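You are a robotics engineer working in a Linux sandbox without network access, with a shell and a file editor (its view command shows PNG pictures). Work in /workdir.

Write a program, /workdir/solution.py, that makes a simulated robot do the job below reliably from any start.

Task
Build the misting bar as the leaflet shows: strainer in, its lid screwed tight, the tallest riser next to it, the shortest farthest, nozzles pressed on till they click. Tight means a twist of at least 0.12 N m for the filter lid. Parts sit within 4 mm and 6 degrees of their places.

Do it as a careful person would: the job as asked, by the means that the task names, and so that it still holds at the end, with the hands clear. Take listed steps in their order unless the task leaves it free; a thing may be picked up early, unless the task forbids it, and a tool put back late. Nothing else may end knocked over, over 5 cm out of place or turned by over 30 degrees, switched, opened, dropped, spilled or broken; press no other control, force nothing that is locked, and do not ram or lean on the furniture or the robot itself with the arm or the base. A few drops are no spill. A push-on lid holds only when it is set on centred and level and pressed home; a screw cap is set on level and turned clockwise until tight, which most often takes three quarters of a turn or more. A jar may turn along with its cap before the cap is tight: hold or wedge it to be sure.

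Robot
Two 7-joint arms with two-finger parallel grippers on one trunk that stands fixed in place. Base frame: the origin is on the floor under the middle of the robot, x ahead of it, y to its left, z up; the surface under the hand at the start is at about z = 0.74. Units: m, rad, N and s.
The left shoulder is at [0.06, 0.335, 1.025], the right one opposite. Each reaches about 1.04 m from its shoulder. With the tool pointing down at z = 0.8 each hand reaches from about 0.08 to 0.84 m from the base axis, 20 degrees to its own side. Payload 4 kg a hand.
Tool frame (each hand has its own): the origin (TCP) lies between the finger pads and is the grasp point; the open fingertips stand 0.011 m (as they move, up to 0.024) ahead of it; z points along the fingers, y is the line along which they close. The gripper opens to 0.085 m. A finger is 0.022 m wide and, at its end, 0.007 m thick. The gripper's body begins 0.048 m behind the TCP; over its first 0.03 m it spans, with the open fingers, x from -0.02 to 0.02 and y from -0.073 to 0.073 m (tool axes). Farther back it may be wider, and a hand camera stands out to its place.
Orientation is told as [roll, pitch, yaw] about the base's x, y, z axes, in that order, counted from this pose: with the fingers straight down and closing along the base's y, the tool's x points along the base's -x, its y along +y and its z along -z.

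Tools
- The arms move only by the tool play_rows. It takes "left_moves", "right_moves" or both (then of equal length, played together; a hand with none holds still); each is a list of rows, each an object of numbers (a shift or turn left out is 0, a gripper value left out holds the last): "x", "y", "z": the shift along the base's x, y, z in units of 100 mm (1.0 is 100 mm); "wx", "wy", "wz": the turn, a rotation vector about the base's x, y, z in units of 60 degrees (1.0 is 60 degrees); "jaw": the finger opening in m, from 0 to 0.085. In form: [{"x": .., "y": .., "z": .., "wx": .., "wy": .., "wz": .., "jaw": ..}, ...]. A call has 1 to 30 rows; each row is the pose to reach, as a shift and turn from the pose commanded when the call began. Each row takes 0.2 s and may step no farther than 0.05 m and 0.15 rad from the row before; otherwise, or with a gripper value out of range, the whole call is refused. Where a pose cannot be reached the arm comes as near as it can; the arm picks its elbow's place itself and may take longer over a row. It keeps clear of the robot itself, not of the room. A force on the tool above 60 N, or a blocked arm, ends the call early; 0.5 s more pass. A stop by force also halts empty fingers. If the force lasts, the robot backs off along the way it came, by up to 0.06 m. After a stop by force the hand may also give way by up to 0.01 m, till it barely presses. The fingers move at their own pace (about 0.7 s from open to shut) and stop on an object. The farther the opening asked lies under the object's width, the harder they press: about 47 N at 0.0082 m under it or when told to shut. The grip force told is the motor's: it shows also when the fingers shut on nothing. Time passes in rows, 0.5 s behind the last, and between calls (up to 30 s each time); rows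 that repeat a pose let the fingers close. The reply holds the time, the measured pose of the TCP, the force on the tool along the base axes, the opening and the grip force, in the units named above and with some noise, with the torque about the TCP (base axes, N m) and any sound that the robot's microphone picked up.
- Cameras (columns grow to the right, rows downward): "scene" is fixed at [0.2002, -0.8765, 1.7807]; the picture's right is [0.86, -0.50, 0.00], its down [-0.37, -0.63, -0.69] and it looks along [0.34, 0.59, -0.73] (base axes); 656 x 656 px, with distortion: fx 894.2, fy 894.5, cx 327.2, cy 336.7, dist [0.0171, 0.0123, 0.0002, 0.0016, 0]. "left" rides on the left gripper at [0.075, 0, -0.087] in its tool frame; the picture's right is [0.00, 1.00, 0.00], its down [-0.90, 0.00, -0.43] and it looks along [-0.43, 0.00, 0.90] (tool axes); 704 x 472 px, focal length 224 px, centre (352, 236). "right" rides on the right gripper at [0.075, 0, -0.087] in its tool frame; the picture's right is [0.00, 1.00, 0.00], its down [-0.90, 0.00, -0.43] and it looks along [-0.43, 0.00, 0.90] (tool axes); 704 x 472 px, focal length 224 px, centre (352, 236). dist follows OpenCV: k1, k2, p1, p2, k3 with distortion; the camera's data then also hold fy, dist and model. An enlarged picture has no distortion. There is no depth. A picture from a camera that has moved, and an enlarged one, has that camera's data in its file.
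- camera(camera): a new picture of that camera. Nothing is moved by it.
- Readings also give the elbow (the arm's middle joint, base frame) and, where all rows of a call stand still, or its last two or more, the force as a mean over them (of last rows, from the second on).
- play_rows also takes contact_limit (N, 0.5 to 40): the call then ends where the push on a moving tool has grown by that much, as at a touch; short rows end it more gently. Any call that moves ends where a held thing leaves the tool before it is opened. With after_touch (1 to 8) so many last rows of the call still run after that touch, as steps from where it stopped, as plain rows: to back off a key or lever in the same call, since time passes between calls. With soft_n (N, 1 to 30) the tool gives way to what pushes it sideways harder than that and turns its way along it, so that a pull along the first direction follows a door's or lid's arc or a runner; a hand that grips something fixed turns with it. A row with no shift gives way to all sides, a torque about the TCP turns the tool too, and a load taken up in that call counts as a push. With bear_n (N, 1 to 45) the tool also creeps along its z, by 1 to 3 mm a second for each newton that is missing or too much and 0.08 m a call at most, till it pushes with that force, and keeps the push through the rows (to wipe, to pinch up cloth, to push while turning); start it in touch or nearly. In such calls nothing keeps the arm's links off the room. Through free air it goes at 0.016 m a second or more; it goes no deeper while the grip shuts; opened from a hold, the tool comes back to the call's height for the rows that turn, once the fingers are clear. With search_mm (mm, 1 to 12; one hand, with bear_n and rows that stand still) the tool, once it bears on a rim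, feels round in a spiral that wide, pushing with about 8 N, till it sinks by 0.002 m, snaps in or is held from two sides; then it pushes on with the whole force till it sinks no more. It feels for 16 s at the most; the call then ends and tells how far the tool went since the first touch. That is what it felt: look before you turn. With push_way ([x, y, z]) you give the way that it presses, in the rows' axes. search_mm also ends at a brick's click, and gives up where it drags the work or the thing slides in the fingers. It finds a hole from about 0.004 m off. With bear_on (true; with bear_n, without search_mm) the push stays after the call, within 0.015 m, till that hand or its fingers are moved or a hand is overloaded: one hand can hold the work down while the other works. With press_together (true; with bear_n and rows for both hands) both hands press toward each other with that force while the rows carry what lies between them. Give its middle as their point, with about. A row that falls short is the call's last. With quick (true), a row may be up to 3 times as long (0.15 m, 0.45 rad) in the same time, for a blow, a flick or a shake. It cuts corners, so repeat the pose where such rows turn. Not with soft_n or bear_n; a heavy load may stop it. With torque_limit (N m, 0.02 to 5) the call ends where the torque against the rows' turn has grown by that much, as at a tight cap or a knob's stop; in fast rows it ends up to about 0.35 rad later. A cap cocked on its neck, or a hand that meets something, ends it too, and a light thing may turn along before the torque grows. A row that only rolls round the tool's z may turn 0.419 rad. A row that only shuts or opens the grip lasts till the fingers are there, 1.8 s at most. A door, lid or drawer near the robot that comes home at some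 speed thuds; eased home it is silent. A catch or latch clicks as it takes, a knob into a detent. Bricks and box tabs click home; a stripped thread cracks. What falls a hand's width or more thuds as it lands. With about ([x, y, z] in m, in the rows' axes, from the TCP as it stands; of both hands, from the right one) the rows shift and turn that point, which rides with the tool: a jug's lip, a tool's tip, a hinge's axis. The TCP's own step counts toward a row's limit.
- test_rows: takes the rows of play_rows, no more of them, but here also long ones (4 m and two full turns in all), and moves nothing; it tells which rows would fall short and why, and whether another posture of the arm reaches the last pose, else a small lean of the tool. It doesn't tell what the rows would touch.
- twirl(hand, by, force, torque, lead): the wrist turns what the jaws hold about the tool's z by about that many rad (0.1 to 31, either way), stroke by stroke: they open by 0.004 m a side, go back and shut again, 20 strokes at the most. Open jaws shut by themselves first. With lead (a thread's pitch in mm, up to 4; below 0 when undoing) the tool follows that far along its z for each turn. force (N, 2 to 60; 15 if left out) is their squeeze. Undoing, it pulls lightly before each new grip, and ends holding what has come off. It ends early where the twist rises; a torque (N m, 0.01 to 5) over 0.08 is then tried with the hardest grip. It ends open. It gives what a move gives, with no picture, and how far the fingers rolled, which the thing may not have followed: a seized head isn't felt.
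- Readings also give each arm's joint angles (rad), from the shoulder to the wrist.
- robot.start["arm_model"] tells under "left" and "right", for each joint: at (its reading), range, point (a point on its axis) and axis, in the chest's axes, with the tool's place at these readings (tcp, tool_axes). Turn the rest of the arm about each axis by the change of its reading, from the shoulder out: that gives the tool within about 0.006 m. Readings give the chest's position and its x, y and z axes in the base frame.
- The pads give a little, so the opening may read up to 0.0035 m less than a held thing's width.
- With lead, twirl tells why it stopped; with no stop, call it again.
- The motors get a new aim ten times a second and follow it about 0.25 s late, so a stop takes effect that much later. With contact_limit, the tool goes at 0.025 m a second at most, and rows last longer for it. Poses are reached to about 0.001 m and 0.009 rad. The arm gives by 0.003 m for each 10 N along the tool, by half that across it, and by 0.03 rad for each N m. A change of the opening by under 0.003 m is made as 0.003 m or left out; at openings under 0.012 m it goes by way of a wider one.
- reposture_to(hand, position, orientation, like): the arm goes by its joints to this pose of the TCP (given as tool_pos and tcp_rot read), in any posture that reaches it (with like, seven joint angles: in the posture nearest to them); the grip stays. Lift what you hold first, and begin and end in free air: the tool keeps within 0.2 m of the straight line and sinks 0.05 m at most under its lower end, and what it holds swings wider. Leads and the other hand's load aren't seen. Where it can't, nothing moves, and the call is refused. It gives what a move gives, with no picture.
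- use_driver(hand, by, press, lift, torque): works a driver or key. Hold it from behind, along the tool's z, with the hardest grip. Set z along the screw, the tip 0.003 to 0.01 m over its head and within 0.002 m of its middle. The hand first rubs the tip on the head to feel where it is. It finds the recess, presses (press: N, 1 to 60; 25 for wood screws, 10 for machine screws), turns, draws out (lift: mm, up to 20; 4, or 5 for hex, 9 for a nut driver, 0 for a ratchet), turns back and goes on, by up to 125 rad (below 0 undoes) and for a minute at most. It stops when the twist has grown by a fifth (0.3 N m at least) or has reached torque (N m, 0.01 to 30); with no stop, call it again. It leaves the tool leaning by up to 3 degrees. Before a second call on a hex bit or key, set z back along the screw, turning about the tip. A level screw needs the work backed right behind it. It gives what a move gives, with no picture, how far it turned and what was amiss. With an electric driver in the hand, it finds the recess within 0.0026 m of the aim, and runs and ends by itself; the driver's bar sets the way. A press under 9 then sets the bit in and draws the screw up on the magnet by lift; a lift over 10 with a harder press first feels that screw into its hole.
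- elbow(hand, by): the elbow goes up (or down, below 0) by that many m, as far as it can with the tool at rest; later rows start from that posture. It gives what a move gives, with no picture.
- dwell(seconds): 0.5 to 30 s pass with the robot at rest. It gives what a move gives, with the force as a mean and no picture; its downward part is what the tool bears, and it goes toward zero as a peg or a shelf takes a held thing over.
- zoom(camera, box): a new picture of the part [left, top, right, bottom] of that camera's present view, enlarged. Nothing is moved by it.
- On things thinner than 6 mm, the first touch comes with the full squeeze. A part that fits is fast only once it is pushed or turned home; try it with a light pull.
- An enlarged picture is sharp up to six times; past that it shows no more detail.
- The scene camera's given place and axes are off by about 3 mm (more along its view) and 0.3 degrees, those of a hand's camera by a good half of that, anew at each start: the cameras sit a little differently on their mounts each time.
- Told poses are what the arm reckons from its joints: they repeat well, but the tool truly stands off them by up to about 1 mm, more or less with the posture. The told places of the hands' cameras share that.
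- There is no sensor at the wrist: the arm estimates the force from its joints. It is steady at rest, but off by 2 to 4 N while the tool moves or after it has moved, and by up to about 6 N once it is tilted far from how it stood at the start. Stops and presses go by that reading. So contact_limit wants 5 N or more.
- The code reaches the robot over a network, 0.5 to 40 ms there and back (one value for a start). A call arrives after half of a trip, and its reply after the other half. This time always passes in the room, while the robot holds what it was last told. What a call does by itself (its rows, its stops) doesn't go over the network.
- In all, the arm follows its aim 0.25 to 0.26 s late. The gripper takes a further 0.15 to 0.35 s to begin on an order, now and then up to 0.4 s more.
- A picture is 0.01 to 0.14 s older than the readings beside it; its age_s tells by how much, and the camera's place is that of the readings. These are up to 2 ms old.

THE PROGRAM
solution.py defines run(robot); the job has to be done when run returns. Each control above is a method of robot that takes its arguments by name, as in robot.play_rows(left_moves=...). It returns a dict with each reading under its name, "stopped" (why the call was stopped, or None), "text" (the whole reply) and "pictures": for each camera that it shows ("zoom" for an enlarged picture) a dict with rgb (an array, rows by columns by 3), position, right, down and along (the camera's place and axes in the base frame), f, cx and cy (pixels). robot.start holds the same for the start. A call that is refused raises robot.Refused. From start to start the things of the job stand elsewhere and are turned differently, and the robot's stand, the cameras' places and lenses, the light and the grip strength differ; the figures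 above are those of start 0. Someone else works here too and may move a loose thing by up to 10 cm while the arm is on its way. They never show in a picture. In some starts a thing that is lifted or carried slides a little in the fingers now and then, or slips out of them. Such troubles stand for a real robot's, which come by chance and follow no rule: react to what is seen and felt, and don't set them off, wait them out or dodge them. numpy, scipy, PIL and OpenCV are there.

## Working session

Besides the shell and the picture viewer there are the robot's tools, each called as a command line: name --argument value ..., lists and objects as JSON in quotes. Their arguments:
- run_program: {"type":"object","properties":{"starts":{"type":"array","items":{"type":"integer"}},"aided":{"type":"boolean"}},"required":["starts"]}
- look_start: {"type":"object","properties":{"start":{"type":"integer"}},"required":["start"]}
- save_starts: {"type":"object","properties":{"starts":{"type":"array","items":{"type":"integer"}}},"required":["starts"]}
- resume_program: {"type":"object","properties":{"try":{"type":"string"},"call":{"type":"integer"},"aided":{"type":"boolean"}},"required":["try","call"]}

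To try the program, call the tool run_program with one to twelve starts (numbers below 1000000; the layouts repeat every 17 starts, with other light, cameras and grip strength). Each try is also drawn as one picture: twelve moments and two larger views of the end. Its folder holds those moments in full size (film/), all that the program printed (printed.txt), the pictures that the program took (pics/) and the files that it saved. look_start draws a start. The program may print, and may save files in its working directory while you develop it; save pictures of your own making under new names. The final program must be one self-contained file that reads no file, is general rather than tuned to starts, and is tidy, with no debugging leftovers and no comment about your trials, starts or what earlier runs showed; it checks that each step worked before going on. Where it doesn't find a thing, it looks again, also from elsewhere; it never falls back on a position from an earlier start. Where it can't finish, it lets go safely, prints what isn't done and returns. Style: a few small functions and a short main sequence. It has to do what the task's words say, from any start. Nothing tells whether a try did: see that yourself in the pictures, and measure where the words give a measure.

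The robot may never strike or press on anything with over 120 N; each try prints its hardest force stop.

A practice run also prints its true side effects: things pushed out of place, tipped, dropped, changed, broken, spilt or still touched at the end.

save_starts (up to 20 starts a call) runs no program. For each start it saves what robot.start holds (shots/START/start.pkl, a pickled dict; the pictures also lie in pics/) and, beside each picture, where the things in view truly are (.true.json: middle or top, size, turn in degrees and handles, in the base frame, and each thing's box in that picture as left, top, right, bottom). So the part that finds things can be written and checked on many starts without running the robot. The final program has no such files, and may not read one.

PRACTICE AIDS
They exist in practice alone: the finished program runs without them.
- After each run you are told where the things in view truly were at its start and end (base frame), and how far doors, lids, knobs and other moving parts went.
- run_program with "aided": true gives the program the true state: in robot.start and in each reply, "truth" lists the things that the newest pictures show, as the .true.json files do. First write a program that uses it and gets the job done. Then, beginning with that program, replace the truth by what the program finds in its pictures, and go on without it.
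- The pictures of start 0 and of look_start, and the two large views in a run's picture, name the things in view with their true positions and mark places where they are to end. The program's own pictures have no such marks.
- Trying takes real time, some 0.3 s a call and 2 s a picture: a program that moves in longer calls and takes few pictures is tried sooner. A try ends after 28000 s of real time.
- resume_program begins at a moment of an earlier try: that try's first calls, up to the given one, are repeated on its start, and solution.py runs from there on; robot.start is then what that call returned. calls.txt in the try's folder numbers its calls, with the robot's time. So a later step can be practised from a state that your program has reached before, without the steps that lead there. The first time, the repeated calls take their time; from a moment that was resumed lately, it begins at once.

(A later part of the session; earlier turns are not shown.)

```bash
cd /workdir && cat src/c_scene.py src/d_arm.py
```

```text
# ---------------------------------------------------------------- the bench

FOUND, SURE = 0.45, 0.58                    # the score a fit needs; SURE where no colour backs it up
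UPRIGHT = (0.02, 0.02, 2 * MM, 0.005)       # how loosely a guess is held, see fit
STANDING = (0.02, 0.02, 5 * MM, 0.003)
RESTING = (0.02, 0.02, 5 * MM, 0.3)
FREE = (0.02, 0.02, 0.02, 0.2)
AXES = [turn(a * Z) @ turn(tilt * Y) @ Z for tilt in np.linspace(0, np.pi, 9)
        for a in around(max(1, round(24 * np.sin(tilt))))]
YAWS = np.radians(np.arange(-20, 21))


def yaw_of(pose):
    return np.arctan2(pose.R[1, 0], pose.R[0, 0])


def grid_in(frame):
    """The cells of GRID as x and y in a level frame."""
    return np.moveaxis((GRID - frame.p[:2]) @ frame.R[:2, :2], -1, 0)


def swayed(part):
    """Guesses for a part that stands loosely in a hole and may lean in it."""
    return [replace(part, foot=part.foot + way, axis=unit(part.middle - part.foot + 5 * way))
            for way in circle(2 * MM, 8)]


def leaning(shape, middle, axis, sight):
    """Guesses for a rod that lies as it seems, or leans along the line of sight; a list for each way round."""
    axes = [unit(turn(yaw * Z) @ axis + tilt * unit(sight))
            for tilt in (0, 0.15, -0.15, 0.3, -0.3, 0.55, -0.55) for yaw in (0, 0.03, -0.03)]
    rises = [sight / sight[2] * (abs(a[2]) - abs(axis[2])) * shape.length / 2 for a in axes]
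    return [[Part(shape, middle + rise - way * a * shape.length / 2, way * a) for a, rise in zip(axes, rises)]
            for way in (1, -1)]


def likeliest(parts):
    return max(parts, key=lambda part: part.score)


def socketed(shape, foot):
    return Part(shape, foot, Z, hidden=shape.length - shape.crown)


class Bench:
    """What is known about the things on the table."""

    def __init__(self, pictures):
        score, self.board = next(match(pictures, "board", BOARD_Z, [(0, 0, 0.128, 0.328)], [(0, 0, 0.15, 0.35)], YAWS))
        if score < 0.4:
            raise Trouble("the board is not in sight")
        x, y = grid_in(self.board)
        self.on_board = (abs(x) < 0.1) & (abs(y) < 0.3)
        _, self.rack = max((next(match([picture], "light", RACK_Z, [(0, 0, 0.095, 0.02)], [(0, 0, 0.103, 0.028)],
                                       [yaw_of(self.board)], self.on_board)) for picture in pictures),
                           key=lambda found: found[0])
        _, self.leaflet = next(match(pictures, "light", TABLE_Z, [(0.005, 0, 0.005, 0.21)], [(0, 0, 0.01, 0.225)],
                                     YAWS, (abs(x - 0.2) < 0.07) & (abs(y) < 0.25)))
        x, y = grid_in(self.leaflet)
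        self.on_table = ((x < 0.005) | (abs(y) > 0.21 + x)) & (abs(GRID[..., 1] - self.board.p[1]) < 0.69)
        self.manifold = self.board
        self.find_manifold(pictures)
        self.manifold = max((self.manifold, self.manifold @ Pose(0 * Z, turn(np.pi * Z))), key=lambda way: sum(
            np.nansum(p.sample(p.colours["brass"], way.place(np.linspace([[0, 0.125, 0.016]], [[0, 0.15, 0.016]]))))
            for p in pictures))
        self.holes = [self.rack.place([x, 0, -0.024]) for x in (-0.06, 0, 0.06)]
        self.loose, self.failed_grasps = [], []
        self.released = {}      # where a part of each shape has last left the hand
        self.filled = set()     # the seats that have their parts
        self.screwed = 0.0      # how far the lid has been screwed down

    def find_manifold(self, pictures):
        """Finds the two bright strips of the manifold's plate."""
        strips, surround = ([(side * x, 0, u, v) for side in (-1, 1)]
                            for x, u, v in ((0.035, 0.01, 0.1515), (0.045, 0.02, 0.165)))
        score, plate = next(match(pictures, "light", PLATE_Z, strips, surround,
                                  yaw_of(self.manifold) + 1.5 * YAWS, self.on_board))
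        if score > 0.35:
            self.manifold = plate

    def socket(self, y):
        return self.manifold.place([0, y, SOCKET_Z - self.manifold.p[2]])

    def host(self, seat):
        return socketed(seat.host, self.socket(seat.y))

    def seated(self, seat, host=None):
        depth = seat.depth + self.screwed * (seat is LID_SEAT)
        return Part(seat.shape, (host or self.host(seat)).at(seat.rim - depth), Z)

    def built(self):
        return [self.seated(seat) for seat in SEATS if seat in self.filled]

    def solids(self, without=()):
        """Everything that a hand can run into."""
        leaning = self.leaflet @ Pose(0 * Z, turn(0.45 * Y))
        fixed = [block(self.board, (-0.7, -1.5, -0.2), (0.7, 1.5, TABLE_Z - BOARD_Z)),
                 block(self.board, (-0.129, -0.329, -0.1), (0.129, 0.329, 0)),
                 block(self.rack, (-0.095, -0.02, -0.1), (0.095, 0.02, 0)),
                 block(leaning, (0, -0.213, -0.05), (0.2, 0.213, 0.3)),
                 block(self.manifold, (-0.045, -0.152, -0.1), (0.045, 0.152, 0)),
                 block(self.manifold, (-0.014, -0.152, -0.1), (0.014, 0.152, 0.03)),
                 *(block(self.manifold, (-0.017, y - 0.005, -0.1), (0.017, y + 0.005, 0.033)) for y in (-0.084, 0.046)),
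                 Solid(Pose(self.socket(BOWL_Y), self.manifold.R), (0.025, 0.023))]
        parts = [socketed(BOWL, self.socket(BOWL_Y))] + [socketed(PORT, self.socket(y)) for y in PORT_YS]
        return fixed + [part.solid for part in parts + self.built() + self.loose if part not in without]

    def floor(self, points):
        """The height of the manifold's plate, the board or the table at these points."""
        levels = (self.manifold, [0.045, 0.152]), (self.board, [0.126, 0.326])
        return np.select([(abs(frame.local(points)[..., :2]) < half).all(-1) for frame, half in levels],
                         [PLATE_Z, BOARD_Z], TABLE_Z)

    def perch(self, eye, spot):
        """The height of the rack's or the lid's top, if something seen in line with the spot has to lie on it."""
        tops = [block(self.rack, (-0.092, -0.017, -MM), (0.092, 0.017, MM))]
        if LID_SEAT in self.filled:
            tops.append(Solid(Pose(self.seated(LID_SEAT).at(LID.length), self.rack.R), (0.022, MM)))
        return max((top.frame.p[2] for top in tops
                    if top.distance(spot + (spot - eye) * (top.frame.p - spot)[2] / (spot - eye)[2]) < 0), default=0)

    def settle(self, part, eye):
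        """Puts a part level and on what is under it, where that is within the doubt of one look."""
        flat = np.ptp(self.floor(part.surface())) == 0
        for axis in (Z, unit(part.axis * [1, 1, 0])):
            if angle(part.axis, axis) < (0.25 if flat and part.shape.bands else 0.08):
                part = part.turned(turn(swing(part.axis, axis)), part.middle)
        sight, points = part.middle - eye, part.surface()
        gap = (points[:, 2] - self.floor(points).clip(self.perch(eye, part.middle) * bool(part.shape.bands))).min()
        return part.shifted(sight * gap / -sight[2]) if gap < 0.08 * -sight[2] else part

    def resting(self, shape, eye, spot, axis):
        """A guess: the part rests with this axis, its telling colour in line with the spot."""
        part, sight = Part(shape, spot - shape.waist * axis, axis), spot - eye
        for _ in range(2):
            under = max(self.floor(part.middle), self.perch(eye, spot))
            part = part.shifted(sight * (part.surface()[:, 2].min() - under) / -sight[2])
        return part

    def look_at(self, arm, shape, spot, earlier=None):
        """Works out how a coloured part lies whose telling colour shows at the spot.

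        Seen end on, its lean is hard to tell: it is taken to stand, or to lie as it did, unless that clearly fails.
        """
        guesses = [self.resting(shape, arm.eye, spot, axis) for axis in AXES]
        picture, likely = arm.zoom(guesses), earlier or guesses[0]
        expected = locate([likely], picture, STANDING if likely.axis[2] > 0.7 else RESTING)
        other = locate(guesses, picture, RESTING)
        doubt = 0.22 if earlier and expected.score > FOUND else 0.1
        return self.settle(other if other.score > expected.score + doubt else expected, arm.eye)

    def look_again(self, arm, part):
        """Finds a loose part anew, near where it was."""
        if part.shape.bands:
            return self.look_at(arm, part.shape, part.at(part.shape.waist), part)
        if part.hidden > 0:
            return locate([part], arm.zoom([part]), UPRIGHT)
        return self.look_at_rod(arm, part.shape, part.middle, part.axis)

    def look_at_rod(self, arm, shape, middle, axis):
        ways = leaning(shape, middle, axis, middle - arm.eye)
        picture = arm.zoom(ways[0])
        return self.settle(likeliest(locate(guesses, picture, RESTING, 0, 0.024) for guesses in ways), arm.eye)

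    def sits(self, arm, seat, host=None):
        """Whether the part is to be seen in its seat."""
        home = self.seated(seat, host)
        if seat.host in (BOWL, PORT):
            home = socketed(seat.shape, home.foot)
        picture = arm.zoom([home])
        part = locate([home], picture, (0.02, 0.02, 4 * MM, 0.03))
        if seat.shape.bands:
            ring = part.at(seat.shape.waist) + circle(0.7 * seat.shape.radius, 16)[None]
            if np.nan_to_num(picture.sample(picture.colours[seat.shape.bands[0][0]], ring)).mean() < 0.3:
                return False
        return part.score > FOUND and np.linalg.norm(part.middle - home.middle) < 0.018

    def spots(self, picture, matches, known):
        """The first few matches, but not those that a known part accounts for."""
        for _, spot in takewhile(lambda found: found[0] > 0.25, islice(matches, 8)):
            if clearance(np.linspace(spot.p, picture.eye, 200), [part.solid for part in known]) > 4 * MM:
                yield spot

    def find_coloured(self, arm, picture, shape):
        size = 0.9 * shape.radius
        matches = match([picture], shape.bands[0][0], 0.77, [(0, 0, size, size)], [(0, 0, 2 * size, 2 * size)],
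                        where=self.on_table, apart=2 * size)
        for spot in self.spots(picture, matches, [part for part in self.built() if part.shape is shape]):
            yield self.look_at(arm, shape, spot.p)

    def find_standing(self, arm, shapes, foot):
        guesses = [socketed(shape, foot) for shape in shapes]
        picture = arm.zoom(guesses)
        for spread in [[guess] for guess in guesses], map(swayed, guesses):
            part = likeliest(locate(some, picture, UPRIGHT, reach=7 * MM) for some in spread)
            if part.score > SURE:
                return [part]
        return []

    def find_fallen(self, arm, picture, shape):
        """Yields what may be a riser outside the rack: standing where it left the hand, lying or leaning."""
        if shape in self.released:
            steps = np.arange(-3, 4) * 0.015
            feet = [self.released[shape] * [1, 1, 0] + [x, y, 0] for x, y in product(steps, steps)]
            guesses = [Part(shape, foot + self.floor(foot) * Z, Z) for foot in feet]
            rough = locate(guesses, arm.zoom(guesses), UPRIGHT, 0, 0.01)
            part = locate([rough], arm.zoom([rough]), UPRIGHT)
            yield replace(socketed(shape, part.foot), score=part.score)
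        half = shape.length / 2
        matches = match([picture], "rod", 0.754, [(0, 0, half, 0.007)], [(0, 0, half + 0.01, 0.016)],
                        around(72)[:36], self.on_table, apart=0.04)
        for spot in self.spots(picture, matches, [part for part in self.loose + self.built() if part.shape in RISERS]):
            sight = spot.p - picture.eye
            middle = spot.p + sight * (spot.p[2] - self.floor(spot.p) - shape.radius) / -sight[2]
            yield self.look_at_rod(arm, shape, middle, spot.R[:, 0])

    def survey(self, arm, wanted, strict=True):
        """Finds the manifold and the loose parts in the arm's present view. `wanted` lists the shapes to expect.

        Standing risers are told apart only from close by; those far off are left as they are known.
        """
        def close(point):
            return np.linalg.norm((point - arm.eye)[:2]) < 0.25

        picture, risers = arm.look(), [shape for shape in RISERS if shape in wanted]
        if abs(arm.eye - self.manifold.p)[1] < 0.4:
            self.find_manifold([picture])
        self.loose = [part for part in self.loose if part.hidden > 0 and not close(part.foot)]
        self.note((part for foot in self.holes if risers and close(foot)
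                   for part in self.find_standing(arm, risers, foot)), wanted)
        for shape in dict.fromkeys(wanted):
            if shape.bands:
                self.note(self.find_coloured(arm, picture, shape), wanted)
            elif shape is wanted[0] and not self.having(shape):
                need = SURE + 0.1 * strict
                self.note((part for part in self.find_fallen(arm, picture, shape) if part.score > need), wanted)

    def note(self, parts, wanted):
        for part in sorted(parts, key=lambda p: -p.score):
            if (part.score > FOUND and len(self.having(part.shape)) < wanted.count(part.shape)
                    and clearance(part.middle, [other.solid for other in self.loose]) > 0):
                self.loose.append(part)

    def having(self, shape):
        return [part for part in self.loose if part.shape is shape]


# ---------------------------------------------------------------- the arms

DOWNWARD = np.diag([-1.0, 1.0, -1.0])           # the tool's axes at roll, pitch and yaw 0
OVERVIEW = turn(-0.26 * Y) @ turn(np.pi * Z) @ DOWNWARD     # the camera looks straight down
LEVEL = turn(-1.55 * Y) @ turn(np.pi * Z) @ DOWNWARD        # the fingers point ahead, the camera is on top
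UPRIGHT_JOINTS, LEVEL_JOINTS = [0.3, 0.3, 0.3, 1.55, 0, 1.07, 0], [0.2, 0.9, 0, 2.2, 0, -1.5, 0]    # the elbow is high
WRIST, REACH = 0.31, 0.733      # from the TCP to the wrist, and at most from there to the shoulder


def fingertip(gap):
    """How far ahead of the TCP the fingertips stand at this opening."""
    return np.sqrt(0.057 ** 2 - (gap / 2 - 0.0055) ** 2) - 0.0327


@cache
def hand_points(gap_mm):
    """Points on the hand, its camera and the wrist, in the tool frame."""
    h, t = gap_mm / 2, fingertip(gap_mm * MM) / MM
    boxes = [((-11, h, t - 37), (11, h + 7, t), 4), ((-7.5, h + 7, t - 40), (7.5, h + 13, t - 6), 5),
             ((-13.5, h, t - 55), (13.5, h + 30, t - 40), 8), ((-18, h, t - 72), (18, min(h + 42, 73), t - 55), 10),
             ((-20, 0, -95), (20, 73, -48), 11), ((-62, 0, -122), (-35, 15, -80), 11),
             ((60, 0, -115), (100, 16, -80), 11), ((38, 0, -162), (80, 47, -136), 14),
             ((-38, 0, -340), (38, 38, -95), 14)]
    points = np.array([point for low, high, step in boxes
                       for point in product(*(np.linspace(a, b, int((b - a) / step) + 2) for a, b in zip(low, high)))
                       if point[0] in (low[0], high[0]) or point[1] == high[1] or point[2] in (low[2], high[2])])
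    return np.vstack([points, points * [1, -1, 1]]) * MM


def glide(start, end, step=0.04, far_way=False):
    """Poses along a straight line, no farther apart than rows may be, the wrist rolling the near or the far way."""
    lean = swing(start.R[:, 2], end.R[:, 2])
    roll = Rotation.from_matrix((turn(lean) @ start.R).T @ end.R).as_rotvec()[2]
    roll -= far_way * np.copysign(2 * np.pi, roll)
    count = int(max(np.linalg.norm(end.p - start.p) / step, np.hypot(np.linalg.norm(lean), roll) / 0.12)) + 1
    return [Pose(start.p + u * (end.p - start.p), turn(u * lean) @ start.R @ turn(u * roll * Z))
            for u in np.arange(1, count + 1) / count]


def backed(pose, distance):
    return pose + -distance * pose.R[:, 2]


def near(a, b, distance, rotation):
    return np.linalg.norm(a.p - b.p) < distance and Rotation.from_matrix(a.R.T @ b.R).magnitude() < rotation


def is_level(pose):
    return pose.R[2, 2] > -0.55


class Arm:
    def __init__(self, robot, side, readings):
        self.robot, self.side, self.readings = robot, side, readings
        self.sign = 1 if side == "left" else -1
        self.shoulder = np.array([0.06, 0.335 * self.sign, 1.025])
        self.held = None        # the part in the hand, in the tool frame
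        self.aim = None         # the commanded pose, while something keeps the tool from reaching it
        self.range_factor = 1   # the held part's distance from the camera as felt, over that as seen
        self.unloaded = 0       # the upward force that is read with nothing touched
        self.clicked = False
        picture = self.look()
        self.mount = self.pose.inverse() @ Pose(picture.eye, picture.axes.T)
        self.focal, self.size = picture.f, np.array(picture.rgb.shape[1::-1])

    def reading(self, name):
        return np.array(self.readings[f"{self.side}_{name}"])

    @property
    def pose(self):
        rotation = Rotation.from_euler("xyz", self.reading("tcp_rot")).as_matrix()
        return Pose(self.reading("tool_pos"), rotation @ DOWNWARD)

    @property
    def eye(self):
        return self.pose.place(self.mount.p)

    @property
    def load(self):
        """The part in the hand, in the base frame."""
        return self.held and self.held.moved(self.pose)

    def look(self):
        return Picture(self.robot.camera(camera=self.side)["pictures"][self.side])

    def zoom(self, parts, past_load=False):
        """An enlarged picture round these parts."""
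        points = np.vstack([part.surface(part.hidden) for part in parts])
        local = (self.pose @ self.mount).local(points)
        depth = local[:, 2:].clip(0.02)
        where, margin = self.focal * local[:, :2] / depth + self.size / 2, self.focal * 0.012 / depth.mean()
        low, high = (where.min(0) - margin).clip(0, self.size), (where.max(0) + margin).clip(0, self.size)
        half = np.maximum((high - low) / 2, 40)
        middle = ((low + high) / 2).clip(half, self.size - half)
        box = np.round([*(middle - half), *(middle + half)]).astype(int).tolist()
        return Picture(self.robot.zoom(camera=self.side, box=box)["pictures"]["zoom"], past_load and self.load or None)

    def act(self, control, **arguments):
        """Runs a control that moves the robot, and returns why it stopped, if it did."""
        try:
            reply = getattr(self.robot, control)(**arguments)
        except self.robot.Refused as refusal:
            raise Trouble(f"{control} was refused: {refusal}") from refusal
        self.readings.update(reply)
        self.clicked |= any(sound in str(reply.get("heard")) for sound in ("snap", "click"))
        return reply["stopped"]

    def rows(self, path):
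        """The path as rows. Their turns run on past half a turn."""
        start, rows, last = self.aim or self.pose, [], np.zeros(3)
        for pose in path:
            rotvec = Rotation.from_matrix(pose.R @ start.R.T).as_rotvec()
            last = min(rotvec, rotvec - 2 * np.pi * unit(rotvec), key=lambda r: np.linalg.norm(r - last))
            values = np.r_[(pose.p - start.p) / 0.1, last / (np.pi / 3)].tolist()
            rows.append(dict(zip(("x", "y", "z", "wx", "wy", "wz"), values)))
        return {f"{self.side}_moves": rows}

    def can_follow(self, path):
        samples = [path[i] for i in np.linspace(0, len(path) - 1, min(len(path), 30)).round().astype(int)]
        try:
            return "fall short" not in self.robot.test_rows(**self.rows(samples))["text"]
        except self.robot.Refused:
            return False

    def play(self, path, touching=False, **options):
        stopped = self.act("play_rows", **self.rows(path), **options)
        self.aim = path[-1]
        if stopped or not touching and (near(self.pose, self.aim, 2 * MM, 0.025) or self.can_follow(path[-1:])):
            self.aim = None
        if "blocked" in str(stopped):
            raise Trouble(f"the {self.side} arm is blocked")
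        return stopped

    def follow(self, path):
        path = (glide(self.aim, self.pose) if self.aim else []) + path
        for first in range(0, len(path), 20):
            if stopped := self.play(path[first:first + 20]):
                raise Trouble(f"the {self.side} arm stopped: {stopped}")
        if not near(self.pose, path[-1], 0.01, 0.08):
            raise Trouble(f"the {self.side} arm fell short")

    def is_unwound(self):
        return abs(self.reading("joint angles") - UPRIGHT_JOINTS)[2:].max() < 1.5

    def reposture(self, goal):
        """Goes by the joints to a pose in free air, ending with the elbow up and the wrist unwound.

        Where the arm finds no such way, it goes part of the way by rows and tries from there.
        """
        if self.pose.p[2] < goal.p[2] - 0.06:
            self.move(Pose(np.r_[self.pose.p[:2] - 0.03 * X[:2], goal.p[2] - 0.05], self.pose.R))
        for _ in range(4):
            try:
                stopped = self.act("reposture_to", hand=self.side, position=goal.p.tolist(),
                                   orientation=Rotation.from_matrix(goal.R @ DOWNWARD).as_euler("xyz").tolist(),
                                   like=LEVEL_JOINTS if is_level(goal) else UPRIGHT_JOINTS)
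            except Trouble:
                ways = [glide(self.pose, goal, far_way=far_way) for far_way in (False, True)]
                path = next(filter(self.can_follow, ways), ways[0])
                self.follow(path[:len(path) // 2 + 1])
                continue
            self.aim = None
            if stopped:
                raise Trouble(f"the {self.side} arm stopped: {stopped}")
            return
        self.move(goal)

    def move(self, goal, step=0.03):
        self.follow(glide(self.pose, goal, step))

    def feel(self, goal, step):
        """Moves toward the goal till it touches something, and returns how far short it is."""
        path = glide(self.pose, goal, max(step, np.linalg.norm(goal.p - self.pose.p) / 29))
        self.unloaded, self.clicked = self.reading("wrist_force")[2], False
        self.play(path, touching=True, contact_limit=8)
        return np.linalg.norm(goal.p - self.pose.p)

    def push_down(self, force, farthest):
        """Steps down till something clicks, the push has reached the force, or the tool has gone that far.

        The arm bends under the push, so each step also steers the tool back onto its line.
        """
        line, lowest = self.pose, self.pose.p[2] - farthest
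        while not self.clicked and self.reading("wrist_force")[2] - self.unloaded < force and self.pose.p[2] > lowest:
            aim, bend = self.aim or self.pose, Rotation.from_matrix(line.R @ self.pose.R.T).as_rotvec()
            step = Pose(aim.p + (line.p - self.pose.p) * [0.8, 0.8, 0] - 2 * MM * Z, turn(0.8 * bend) @ aim.R)
            if aim.p[2] < lowest - 0.03 or self.play([step], touching=True):
                break

    def ease_off(self):
        if self.aim:
            self.move(self.pose)

    def set_jaw(self, opening):
        self.act("play_rows", **{f"{self.side}_moves": [{"jaw": float(min(opening, 0.085))}]})

    def holds(self):
        """Whether the part that was taken is still between the fingers."""
        return bool(self.held and self.reading("grasp_force") > 5
                    and self.reading("finger_gap") > max(self.held.shape.jaw + MM, 4 * MM))

    def within_reach(self, pose):
        """The pose, drawn toward the shoulder on its level as far as the arm's length asks."""
        x, y, z = backed(pose, WRIST).p - self.shoulder
        excess = np.hypot(x, y) - np.sqrt(max((REACH - 0.008) ** 2 - z ** 2, 0.01))
        return pose + -max(excess, 0) * unit(np.array([x, y, 0]))

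    def strain(self, pose):
        """How awkward a pose is: near the end of the arm's reach, or with the wrist rolled far.

        A hand that leans swings its elbow out, and on the left there is a wall.
        """
        wrist = backed(pose, WRIST).p - self.shoulder
        reach, easy = np.linalg.norm(wrist), (unit(wrist * [1, 1, 0]) + Z) @ pose.R
        if reach > REACH or (self.side == "left" and pose.R[2, 2] > -0.8 and wrist[1] > -0.15):
            return np.inf
        return (max(reach - 0.65, 0.42 - reach, 0) / 0.07) ** 2 + (np.arctan2(easy[1], easy[0]) / 2.2) ** 4
```

```bash
cd /workdir && cat src/e_plan.py
```

```text
# ---------------------------------------------------------------- planning

BITE = 6 * MM       # the fingertips reach this far past the middle of a grip, twice as far across a thick part
STANDOFF = 0.06     # the hand waits this far back from a grip
LIFT = 0.035        # lifts a part by this much before it moves on
HOVER = 0.035       # and holds a part this high over its seat
CHOICES = 16        # so many of the best options are tested for reach
PITCHES = 0, 0.12, -0.12, 0.3, -0.3, 0.5, -0.5, 0.75, -0.75     # of a hand that only shifts a part
SLANTS = {0: 0, 12: 0.1, 25: 0.1, -25: 0.6, 75: 0.2, 83: 0.05, 90: 0, 97: 0.2, 105: 0.8}     # degrees: cost


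@dataclass(frozen=True, eq=False)
class Grasp:
    part: Part
    pose: Pose
    width: float
    opening: float


def best_first(options, full_cost):
    """Yields the options, given as (least cost, option), by that cost plus the one that is slow to work out."""
    heap = [(cost, False, index, option) for index, (cost, option) in enumerate(options) if cost < np.inf]
    heapq.heapify(heap)
    while heap:
        cost, complete, index, option = heapq.heappop(heap)
        if complete:
            yield cost, option
        elif (more := full_cost(option)) < np.inf:
            heapq.heappush(heap, (cost + more, True, index, option))


def crowding(poses, gap, solids, margin=MM):
    """A cost for how close the hand comes to the solids in these poses; infinite within the margin."""
    points = np.vstack([pose.place(hand_points(round(gap / MM))) for pose in poses])
    cost = 0
    for solid in solids:
        room = solid.distance(points).min()
        if room < margin:
            return np.inf
        cost += 2 * ramp(room, 0.007, 0) ** 2
    return cost


def carried_points(arm):
    """Points on the hand and on what it holds, in the tool frame."""
    points, held = hand_points(round(arm.reading("finger_gap") / MM)), arm.held
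    return np.vstack([points, held.surface(), np.linspace(held.foot, held.at(held.shape.length))]) if held else points


def route(arm, goal, solids, then=()):
    """The lowest clear path to the goal, if the arm can follow it and then go on through the further poses."""
    start, points = arm.pose, carried_points(arm)
    room = min(0.02, clearance(start.place(points), solids) - MM, clearance(goal.place(points), solids) - MM)
    farther = max(start, goal, key=lambda pose: pose.p[0])
    for aside, far_way in product((0, 0.2 * arm.sign)[:1 + (farther.p[0] > 0.7)], (False, True)):
        for level in np.arange(min(start.p[2], goal.p[2]), 1.15, 0.025):
            over_start, over_goal = (arm.within_reach(pose + [0, aside * (pose is farther), max(level - pose.p[2], 0)])
                                     for pose in (start, goal))
            path = glide(start, over_start) + glide(over_start, over_goal, 0.02, far_way) + glide(over_goal, goal)
            if all(clearance(pose.place(points), solids) >= room for pose in path[::-1]):
                if arm.can_follow(path + list(then)):
                    return path
                break
    return None


def turning_poses(arm, bench, height):
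    """An upright and a level pose beside the manifold, between which the joints swing the hand without a detour."""
    rotation = turn(bench.manifold.p[1] / 0.55 * Z)
    frame = Pose(arm.shoulder - rotation @ arm.shoulder + height * Z, rotation)
    return (frame @ Pose(np.array([0.54, 0.28 * arm.sign, 0.025]), OVERVIEW),
            frame @ Pose(np.array([0.67, 0.28 * arm.sign, 0]), LEVEL))


def room_to_turn(arm, upright, level, solids):
    """Whether the hand and its load stay clear as they swing out and down between the two poses."""
    line, points = glide(upright, level), carried_points(arm)
    arc = [pose + np.sin(np.pi * k / len(line)) * np.array([0.08, 0, -0.065]) for k, pose in enumerate(line, 1)]
    return all(clearance(pose.place(points), solids) > 0.015 for pose in arc)


def grip_pose(point, x, z, part):
    bite = min(BITE * (2 - abs(z @ part.axis)), part.shape.radius - 2.5 * MM)
    return Pose(point + z * (bite - fingertip(2 * part.shape.radius)), np.c_[x, np.cross(z, x), z])


def side_grip(part, height, slant, roll):
    """A grip across the part. At slant 0 the fingers point down its axis, at 90 its top is on the camera's side."""
    across, slant = part.frame.R @ turn(roll * Z) @ X, np.radians(slant)
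    return grip_pose(part.at(height), np.sin(slant) * part.axis + np.cos(slant) * across,
                     np.sin(slant) * across - np.cos(slant) * part.axis, part)


def upright_over(held, foot, heading):
    """The tool pose that holds the part upright with its foot here, the hand heading this way."""
    level = Pose(0 * Z, turn(swing(held.axis, Z)))
    rotation = turn((heading - heading_of(level)) * Z) @ level.R
    return Pose(foot - rotation @ held.foot, rotation)


def heading_of(pose):
    """The way that a level hand points; for an upright one, the side that its camera is on."""
    return np.arctan2(pose.R[0, 1], -pose.R[1, 1])


def rank_seatings(arm, held, seat, bench, solids):
    """The ways to seat a held part, best first, each as the poses of a first look, over the host and in it."""
    options = []
    for heading in around(36):
        over = upright_over(held, bench.host(seat).at(seat.rim) + HOVER * Z, heading)
        for aside in ([-0.08, 0.1, 0], [-0.08, -0.1, 0]) if is_level(over) else ([-0.065, 0, 0],):
            poses = [over + turn(heading * Z) @ aside, over, over + (4 * MM - HOVER - seat.depth) * Z]
            options.append((max(map(arm.strain, poses)), poses))

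    def crowded(poses):
        first, over, home = poses
        level = [first] + glide(first, over)
        if clearance(np.vstack([pose.place(held.surface()) for pose in level]), solids) < 8 * MM:
            return np.inf
        return crowding(level + [home], 2 * held.shape.radius + 0.01, solids)

    return best_first(options, crowded)


def seating_grips(arm, part, seat, bench):
    """Yields (cost, tool pose) for the grips from which the part can go straight to its seat."""
    solids = bench.solids(without=[part])
    level = np.arctan2(*(part.frame.R[2, 1::-1] * -1))
    for (rank, height), (slant, cost) in product(enumerate(part.shape.grips), SLANTS.items()):
        poses = [side_grip(part, height, slant, level + roll) for roll in around(60)]
        poses = [pose for pose in poses if pose.R[2, 2] < -0.6]
        if poses and (slant < 45 or height < 0.06):     # a level hand that grips high up hides the seat
            placing, _ = next(rank_seatings(arm, part.moved(poses[0].inverse()), seat, bench, solids), (np.inf, None))
            yield from ((cost + 0.3 * rank + placing, pose) for pose in poses)


def shifting_grips(part):
    """Yields (cost, tool pose) for grips that are good enough to put a part down elsewhere, on its side if need be."""
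    heading = np.arctan2(part.axis[1], part.axis[0])
    for yaw, pitch, tilt in product(heading + around(24), PITCHES, (0, 0.1, -0.1)):
        x, y, z = (turn(yaw * Z) @ turn(pitch * Y) @ turn(tilt * X) @ DOWNWARD).T
        cost = 3 * abs(np.sin(2 * angle(y, part.axis))) + abs(pitch) + 2 * abs(tilt)
        if z @ part.axis < 0.8:
            for aside, shy in product((0, 3.5, -3.5, 6.5, -6.5), (0, 2.5, 4.5) if abs(pitch) > 0.2 else (0,)):
                pose = grip_pose(part.middle + aside * MM * x, x, z, part)
                yield cost + (aside / 9) ** 2 + (shy / 3) ** 2, backed(pose, shy * MM)


def waypoints(grip):
    """The poses before a grip, at it and after it."""
    return [backed(grip, STANDOFF), grip, grip + LIFT * Z]


def plan_grasp(arm, bench, grips, margin):
    """The best of the grips, given as (cost, tool pose) for each part, that the arm can get to, and the path there."""
    options = []
    for part, poses in grips.items():
        surface = part.surface()
        for cost, pose in poses:
            width = 2 * abs(pose.local(surface)[:, 1]).max()
            cost += sum(2 for failed in bench.failed_grasps if near(failed, pose, 0.015, 0.3))
            cost += max(map(arm.strain, waypoints(pose)))
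            options += [(cost + extra, Grasp(part, pose, width, width + play))
                        for play, extra in ((0.016, 0), (0.01, 0.3), (0.007, 0.8)) if width + play < 0.085]
    others = {part: sorted(bench.solids(without=[part]), key=lambda s: s.distance(part.middle)) for part in grips}

    def crowded(grasp):
        approach = [backed(grasp.pose, distance) for distance in (0, 0.02, 0.04)]
        return (crowding(approach, grasp.opening, others[grasp.part], margin)
                + crowding([grasp.pose], 0.085, [grasp.part.solid]))

    for _, grasp in islice(best_first(options, crowded), CHOICES):
        goal, *then = waypoints(grasp.pose)
        if path := route(arm, goal, bench.solids(), then):
            return grasp, path
    return None
```

```bash
cd /workdir && cat src/f_job.py
```

```text
# ---------------------------------------------------------------- the job

VIEWS = [(0.55, 0.26), (0.58, 0.42), (0.6, 0.08), (0.38, 0.3)]      # x and y to the arm's own side
# tried in turn to get a part in
OFFSETS = [0 * X, *circle(1.1 * MM, 6)[[0, 3, 2, 5, 1, 4]], *circle(2.1 * MM, 12)[[3, 9, 1, 7, 5, 11]]]
TRIES = 8
TORQUE = 0.3


class Job:
    def __init__(self, robot):
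        readings = dict(robot.start)
        self.left, self.right = self.arms = Arm(robot, "left", readings), Arm(robot, "right", readings)
        self.bench = None
        self.begun = set()      # the seats that a part has been brought to
        self.fast = set()       # and those where it was made fast
        self.tries = Counter()  # how often the work on a seat has been taken up before

    def other(self, arm):
        return self.right if arm is self.left else self.left

    def travel(self, arm, goal, then=()):
        """Takes a clear path to the goal, if there is one from which the arm can go on through the further poses."""
        path = self.bench and route(arm, goal, self.bench.solids(), then)
        if path:
            arm.follow(path)
        return bool(path)

    def set_posture(self, arm, level):
        """Turns the hand level or upright. Rows would swing the elbow down to the table, so this goes by the joints."""
        if level == is_level(arm.pose):
            return
        low, high = (turning_poses(arm, self.bench, height) for height in (0.885, 1.04))
        keep_low = level and arm.held and room_to_turn(arm, *low, self.bench.solids())
        if keep_low and self.travel(arm, low[0]) and arm.is_unwound():
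            arm.reposture(low[1])
        elif level:
            self.go_upright(arm, high[0])
            arm.reposture(high[1])
        else:
            self.travel(arm, high[1])
            arm.reposture(high[0])

    def go_upright(self, arm, goal):
        if not ((near(arm.pose, goal, 0.005, 0.03) or self.travel(arm, goal)) and arm.is_unwound()):
            arm.reposture(goal)

    def approach(self, arm, options):
        """Goes to the first pose of the best ranked list of poses that the arm can follow, and returns that list."""
        for _, poses in islice(options, CHOICES):
            self.set_posture(arm, is_level(poses[0]))
            if self.travel(arm, poses[0], poses[1:]):
                return poses
        return None

    def go_high(self, arm, x, y):
        """Brings the hand to a place high over the table, its camera looking down."""
        self.set_posture(arm, level=False)
        self.go_upright(arm, Pose(np.array([x, y * arm.sign, 1.05]), OVERVIEW))

    def park(self, arm):
        self.go_high(arm, 0.38, 0.42)

    def look_round(self):
        for arm in self.arms:
            self.go_high(arm, *VIEWS[0])
        self.bench = Bench([arm.look() for arm in self.arms])
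        self.bench.survey(self.right, [seat.shape for seat in SEATS])

    def view_from(self, arm, x, y):
        self.park(self.other(arm))
        self.go_high(arm, x, y)
        if arm.reading("finger_gap") < 0.08:
            arm.set_jaw(0.085)

    def watchers(self, seat):
        """Both arms, the one on the seat's side first."""
        return self.arms if self.bench.socket(seat.y)[1] > self.bench.board.p[1] + 0.05 else self.arms[::-1]

    def search(self, seat):
        """Looks from one place after another till a part for the seat is found. Returns the arm that sees it."""
        wanted = [seat.shape] + [s.shape for s in SEATS if s is not seat and s not in self.bench.filled]
        first = self.tries[seat] // 2 % len(VIEWS)
        for arm, view in product(self.watchers(seat), VIEWS[first:] + VIEWS[:first]):
            self.view_from(arm, *view)
            self.bench.survey(arm, wanted, strict=self.tries[seat] < 2)
            if self.bench.having(seat.shape):
                return arm
        raise Trouble(f"no {seat.shape.name} is in sight")

    def line_up(self, arm, grasp):
        """Looks at the part again from close by, and returns the grasp made good; None if it needs a new plan."""
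        planned, part = grasp.part, self.bench.look_again(arm, grasp.part)
        self.bench.loose.remove(planned)
        if part.score < FOUND:
            raise Trouble(f"the {part.shape.name} is no longer where it was")
        self.bench.loose.append(part)
        rotation = turn(swing(planned.axis, part.axis))
        pose = Pose(part.middle + rotation @ (grasp.pose.p - planned.middle), rotation @ grasp.pose.R)
        as_planned = np.linalg.norm(part.middle - planned.middle) < 0.009 and angle(part.axis, planned.axis) < 0.12
        return replace(grasp, part=part, pose=pose) if as_planned and arm.can_follow(waypoints(pose)) else None

    def take(self, arm, grasp):
        """Shuts the fingers on the part and lifts it."""
        part, pose = grasp.part, grasp.pose
        arm.move(backed(pose, 0.045))
        if arm.feel(pose, 4 * MM) < 3 * MM:
            arm.set_jaw(part.shape.jaw)
            arm.held, arm.range_factor = part.moved(arm.pose.inverse()), 1
        if not (arm.holds() and 2 * part.shape.radius - 4 * MM < arm.reading("finger_gap") < grasp.width + 4 * MM):
            arm.held = None
            self.bench.failed_grasps.append(pose)
            arm.set_jaw(grasp.opening)
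            arm.move(backed(pose, STANDOFF))
            raise Trouble(f"the fingers missed the {part.shape.name}")
        self.bench.loose.remove(part)
        arm.move(arm.pose + LIFT * Z, 0.008)

    def choose_grasp(self, seat, seer, margins):
        """Returns an arm, a grasp, the path to it, and whether the part can go to its seat in that grasp."""
        for margin, direct, arm in product(margins, (True, False), (seer, self.other(seer))):
            grips = {part: seating_grips(arm, part, seat, self.bench) if direct else shifting_grips(part)
                     for part in self.bench.having(seat.shape)}
            if plan := plan_grasp(arm, self.bench, grips, margin):
                return arm, *plan, direct
        raise Trouble(f"no hand can get at the {seat.shape.name}")

    def fetch(self, seat):
        """Returns the arm that holds a part for the seat. A part that lies awkwardly is first put down in the open."""
        seer, margins = self.search(seat), (2.5 * MM, MM)
        for _ in range(TRIES):
            arm, grasp, path, direct = self.choose_grasp(seat, seer, margins)
            self.park(self.other(arm))
            arm.follow(path)
            arm.set_jaw(grasp.opening)
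            if grasp := self.line_up(arm, grasp):
                self.take(arm, grasp)
                if direct:
                    return arm
                self.set_down(arm)
                seer, margins = self.search(seat), (MM,)
        raise Trouble(f"the {seat.shape.name} could not be taken")

    def set_down(self, arm):
        """Puts what the hand holds on the table in front of the board, handy for the next grasp, and lets go."""
        held, solids, gap = arm.held, self.bench.solids(), arm.reading("finger_gap") + 0.014
        level = held.axis if held.axis[2] < -0.7 else unit(held.axis * held.axis[2] - Z)
        options = []
        for (up, cost), y, yaw in product(((level, 0), (-Z, 3)), (0.26, 0.2, 0.32, 0.14), around(24)):
            spot = np.array([self.bench.board.p[0] - 0.16 - held.shape.length / 2, y * arm.sign, TABLE_Z])
            rotation = turn(yaw * Z) @ turn(swing(up, Z))
            pose = Pose(spot - rotation @ held.middle * [1, 1, 0] - (held.surface() @ up).min() * Z, rotation)
            taken = clearance(spot, [part.solid for part in self.bench.loose]) < 0.05 + held.shape.length / 2
            cost += arm.strain(pose) + 5 * taken - X @ rotation @ held.axis
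            options.append((cost, [pose + 0.04 * Z, pose]))
        poses = self.approach(arm, best_first(options, lambda way: crowding([way[1] + 4 * MM * Z], gap, solids)))
        if not poses:
            raise Trouble(f"there is no way to put the {held.shape.name} down")
        arm.feel(poses[1] + -3 * MM * Z, 2 * MM)
        arm.ease_off()
        self.let_go(arm)

    def let_go(self, arm):
        arm.set_jaw(arm.reading("finger_gap") + 0.011)
        self.bench.released[arm.held.shape], arm.held = arm.load.middle, None
        arm.move(backed(arm.pose, 0.05), 0.01)

    def measure_held(self, arm):
        """Finds how the part really sits between the fingers."""
        if not arm.holds():
            raise Trouble(f"the {arm.held.shape.name} has slipped out")
        pose, load = arm.pose, replace(arm.load, hidden=-1.0)
        pivot = pose.place([0, 0, 0.012])
        step = min(0.15, 4 * MM / np.linalg.norm(load.foot - pivot))
        guesses = [load.turned(turn(k * step * pose.R[:, 1]), pivot) for k in (0, 1, -1, 2, -2, 3, -3, 4, -4)]
        if load.shape.bands:
            found = locate(guesses, arm.zoom(guesses), FREE, trust=0.2)
        else:
            slid = [guess.shifted(k * MM * guess.axis) for guess in guesses for k in sorted(range(-20, 9, 4), key=abs)]
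            guesses = [guess.turned(turn(lean * np.cross(pose.R[:, 1], guess.axis)), pivot)
                       for guess in slid for lean in (0, 0.03, -0.03)]
            found = locate(guesses, arm.zoom(guesses), FREE, trust=0.02, reach=2.5 * MM)
        if found.score < FOUND - 0.1:
            raise Trouble(f"the {load.shape.name} cannot be made out in the hand")
        held = found.shifted((arm.range_factor - 1) * (found.foot - arm.eye)).moved(pose.inverse())
        arm.held = held.turned(turn(swing(held.axis, unit(held.axis * [1, 0, 1]))), held.foot)

    def present(self, arm, seat):
        """Carries the part over its seat. Returns the hand's heading and a picture of the host taken on the way."""
        poses = self.approach(arm, rank_seatings(arm, arm.held, seat, self.bench, self.bench.solids()))
        if not poses:
            raise Trouble(f"there is no way to bring the {seat.shape.name} to its seat")
        self.measure_held(arm)
        return heading_of(poses[0]), arm.zoom([self.bench.host(seat)], past_load=True)

    def lower(self, arm, seat, point, heading):
        """Lowers the part's foot through a point till it touches, and returns how far past the point that is."""
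        arm.move(upright_over(arm.held, point + 0.02 * Z, heading), 0.01)
        arm.move(arm.pose + (point + 6 * MM * Z - arm.load.foot), 0.005)
        arm.push_down(4, arm.feel(arm.pose + (point - (seat.depth + 4 * MM) * Z - arm.load.foot), 2 * MM))
        return point[2] - arm.load.foot[2]

    def gauge(self, arm, seat, rim, heading):
        """Rests the part's wall lightly on its host, which tells how far from the camera it really is."""
        depth = self.lower(arm, seat, rim + 5 * MM * turn(heading * Z) @ X, heading)
        if abs(depth) > 7 * MM:
            raise Trouble(f"the {seat.host.name} is not where it seems to be")
        arm.range_factor *= (arm.eye[2] - rim[2]) / (arm.eye[2] - arm.load.foot[2])

    def push_in(self, arm, seat, rim):
        """Pushes a part home that has entered its seat, and tells whether it may be let go."""
        arm.push_down(seat.force, arm.load.foot[2] - rim[2] + seat.depth + 5 * MM)
        arm.ease_off()
        if seat.shape is not NOZZLE:
            return rim[2] - arm.load.foot[2] > seat.depth / 2
        if not arm.clicked:
            self.measure_held(arm)
        return angle(arm.load.axis, Z) < 0.1

    def insert(self, arm, seat):
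        """Lines the part up with its host by sight and lowers it in. Returns the host as it was seen."""
        heading, first_look = self.present(arm, seat)
        host = locate([self.bench.host(seat)], first_look, UPRIGHT)
        if host.score < FOUND - 0.1:
            raise Trouble(f"the {seat.host.name} is not where it was")
        for count, offset in enumerate([None] * (seat.shape is NOZZLE) + OFFSETS):
            arm.move(upright_over(arm.held, host.at(seat.rim) + HOVER * Z, heading))
            if count % 3 == 0:
                both = fit(host, [first_look, arm.zoom([host], past_load=True)], (0.02, 0.02, 4 * MM, 0.005), 3 * MM)
                host = both if both.score > host.score - 0.15 else host
            self.measure_held(arm)
            rim = host.at(seat.rim)
            if offset is None:
                self.gauge(arm, seat, rim, heading)
            elif (self.lower(arm, seat, rim + turn(heading * Z) @ offset, heading) > seat.entered
                  and self.push_in(arm, seat, rim)):
                return host
            arm.move(arm.pose + (rim[2] + 0.015 - arm.load.foot[2]) * Z, 0.008)
        raise Trouble(f"the {seat.shape.name} does not go in")

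    def install(self, seat):
        """Puts a part in its seat, and tells whether it clicked."""
        arm = self.fetch(seat)
        self.begun.add(seat)
        self.fast.discard(seat)
        host = self.insert(arm, seat)
        self.bench.filled.add(seat)
        self.let_go(arm)
        if not self.bench.sits(arm, seat, host):
            raise Trouble(f"the {seat.shape.name} is not to be seen in its seat")
        return arm.clicked

    def press(self, point, force, arms):
        """Presses down on a point with the tips or the side of shut fingers, and stays there.

        Returns the arm that does it, and how high over the point it has stopped.
        """
        solids = self.bench.solids()
        spots = (DOWNWARD, [0, 0, fingertip(0)]), (LEVEL, [-0.011, 0, 0.014])
        poses = [Pose(point - turn(yaw * Z) @ axes @ spot, turn(yaw * Z) @ axes)
                 for axes, spot in spots for yaw in around(24)]
        for arm in arms:
            self.park(self.other(arm))
            options = [(arm.strain(pose + 0.02 * Z) + angle(pose.R[:, 2], arm.pose.R[:, 2]), [pose + 0.025 * Z, pose])
                       for pose in poses]
            if way := self.approach(arm, best_first(options, lambda way: crowding([way[1] + 7 * MM * Z], 0, solids))):
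                arm.set_jaw(0)
                arm.push_down(force, arm.feel(way[1] + -8 * MM * Z, 2 * MM))
                return arm, arm.pose.p[2] - way[1].p[2]
        raise Trouble("no hand can press there")

    def click_on(self, seat):
        """Presses a nozzle home with a finger."""
        tip = self.bench.seated(seat).at(NOZZLE.length)
        arm, short = self.press(tip, 40, sorted(self.arms, key=lambda a: np.linalg.norm(a.pose.p - tip)))
        arm.move(arm.pose + 0.025 * Z, 0.008)
        if not arm.clicked and abs(short) > 2 * MM:
            raise Trouble(f"the {seat.name} has not clicked")

    def embrace_lid(self, arm):
        """Brings the open fingers round the lid on the bowl, and returns the lid as it was seen."""
        expected = self.bench.seated(LID_SEAT)
        arm.set_jaw(0.07)
        poses = [side_grip(expected, LID.grips[0], 0, roll) for roll in around(24)]
        way = self.approach(arm, [(0, [backed(pose, 0.045), pose]) for pose in sorted(poses, key=arm.strain)])
        if not way:
            raise Trouble("there is no way to the lid")
        lid = locate([expected], arm.zoom([expected]), STANDING)
        if lid.score < FOUND:
            raise Trouble("the lid is not where it was")
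        pose = way[1] + (lid.middle - expected.middle) * [1, 1, 0]
        arm.move(backed(pose, 0.04))
        if arm.feel(pose, 4 * MM) > 3 * MM:
            raise Trouble("the fingers do not get round the lid")
        arm.ease_off()
        return lid

    def tighten(self):
        """The right hand holds the manifold down while the left one screws the lid on."""
        bench, arm = self.bench, self.left
        self.press(bench.socket(PORT_YS[-1]) + PORT.length * Z, 15, [self.right])
        before = self.embrace_lid(arm)
        for _ in range(4):
            if stopped := arm.act("twirl", hand=arm.side, by=25, force=25, torque=TORQUE, lead=3):
                break
        arm.move(arm.pose + 0.045 * Z)
        self.right.move(self.right.pose + 0.03 * Z)
        guesses = [before.shifted(-sunk * MM * Z) for sunk in (8, 4, 0)]
        after = locate(guesses, arm.zoom(guesses), STANDING)
        bench.screwed += before.middle[2] - after.middle[2]
        if "torque asked for" not in str(stopped) or bench.screwed < 4 * MM:
            raise Trouble(f"the lid is not tight: {stopped}")

    def complete(self, seat):
        clicked = seat not in self.bench.filled and self.install(seat)
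        if seat.shape is LID:
            self.tighten()
        elif seat.shape is NOZZLE and not clicked:
            self.click_on(seat)
        self.fast.add(seat)

    def inspect(self):
        """Looks from above which of the parts that were brought are in their seats. One on top vouches for its host."""
        bench, seen = self.bench, set()
        bench.filled = set(self.begun)
        for arm in self.arms[::-1]:
            if seen != self.begun:
                self.view_from(arm, *VIEWS[0])
                bench.find_manifold([arm.look()])
            for seat in reversed(SEATS):
                if seat in self.begun - seen and (any(top.host is seat.shape for top in seen) or bench.sits(arm, seat)):
                    seen.add(seat)
        bench.filled = seen

    def free_hands(self):
        for arm in self.arms:
            if arm.holds():
                self.set_down(arm)
            elif arm.held:
                self.let_go(arm)

    def attempt(self, step):
        for _ in range(TRIES):
            try:
                self.free_hands()
                return step()
            except Trouble as trouble:
                print(f"Trying again: {trouble}")
        raise Trouble(f"{TRIES} tries have failed")

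    def missing(self):
        return [seat for seat in SEATS if seat not in self.fast or seat not in self.bench.filled]

    def build(self):
        """Works on the first seat that is not done. After trouble, and at the end, it looks over what is built."""
        while self.missing():
            seat = self.missing()[0]
            if self.tries[seat] == TRIES:
                raise Trouble(f"{TRIES} tries have failed")
            try:
                self.complete(seat)
            except Trouble as trouble:
                print(f"Trying again: {trouble}")
            self.tries[seat] += 1
            if seat in self.missing() or not self.missing():
                self.attempt(self.inspect)

    def clear_hands(self):
        for arm in self.arms:
            self.park(arm)


def run(robot):
    job = Job(robot)
    try:
        job.attempt(job.look_round)
        job.build()
    except Trouble as trouble:
        print(f"Giving up: {trouble}")
    try:
        job.attempt(job.clear_hands)
    except Trouble:
        print("The hands could not be cleared")
    missing = [seat.name for seat in job.missing()]
    print("Not done: " + ", ".join(missing) if missing else "The misting bar is built.")
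```

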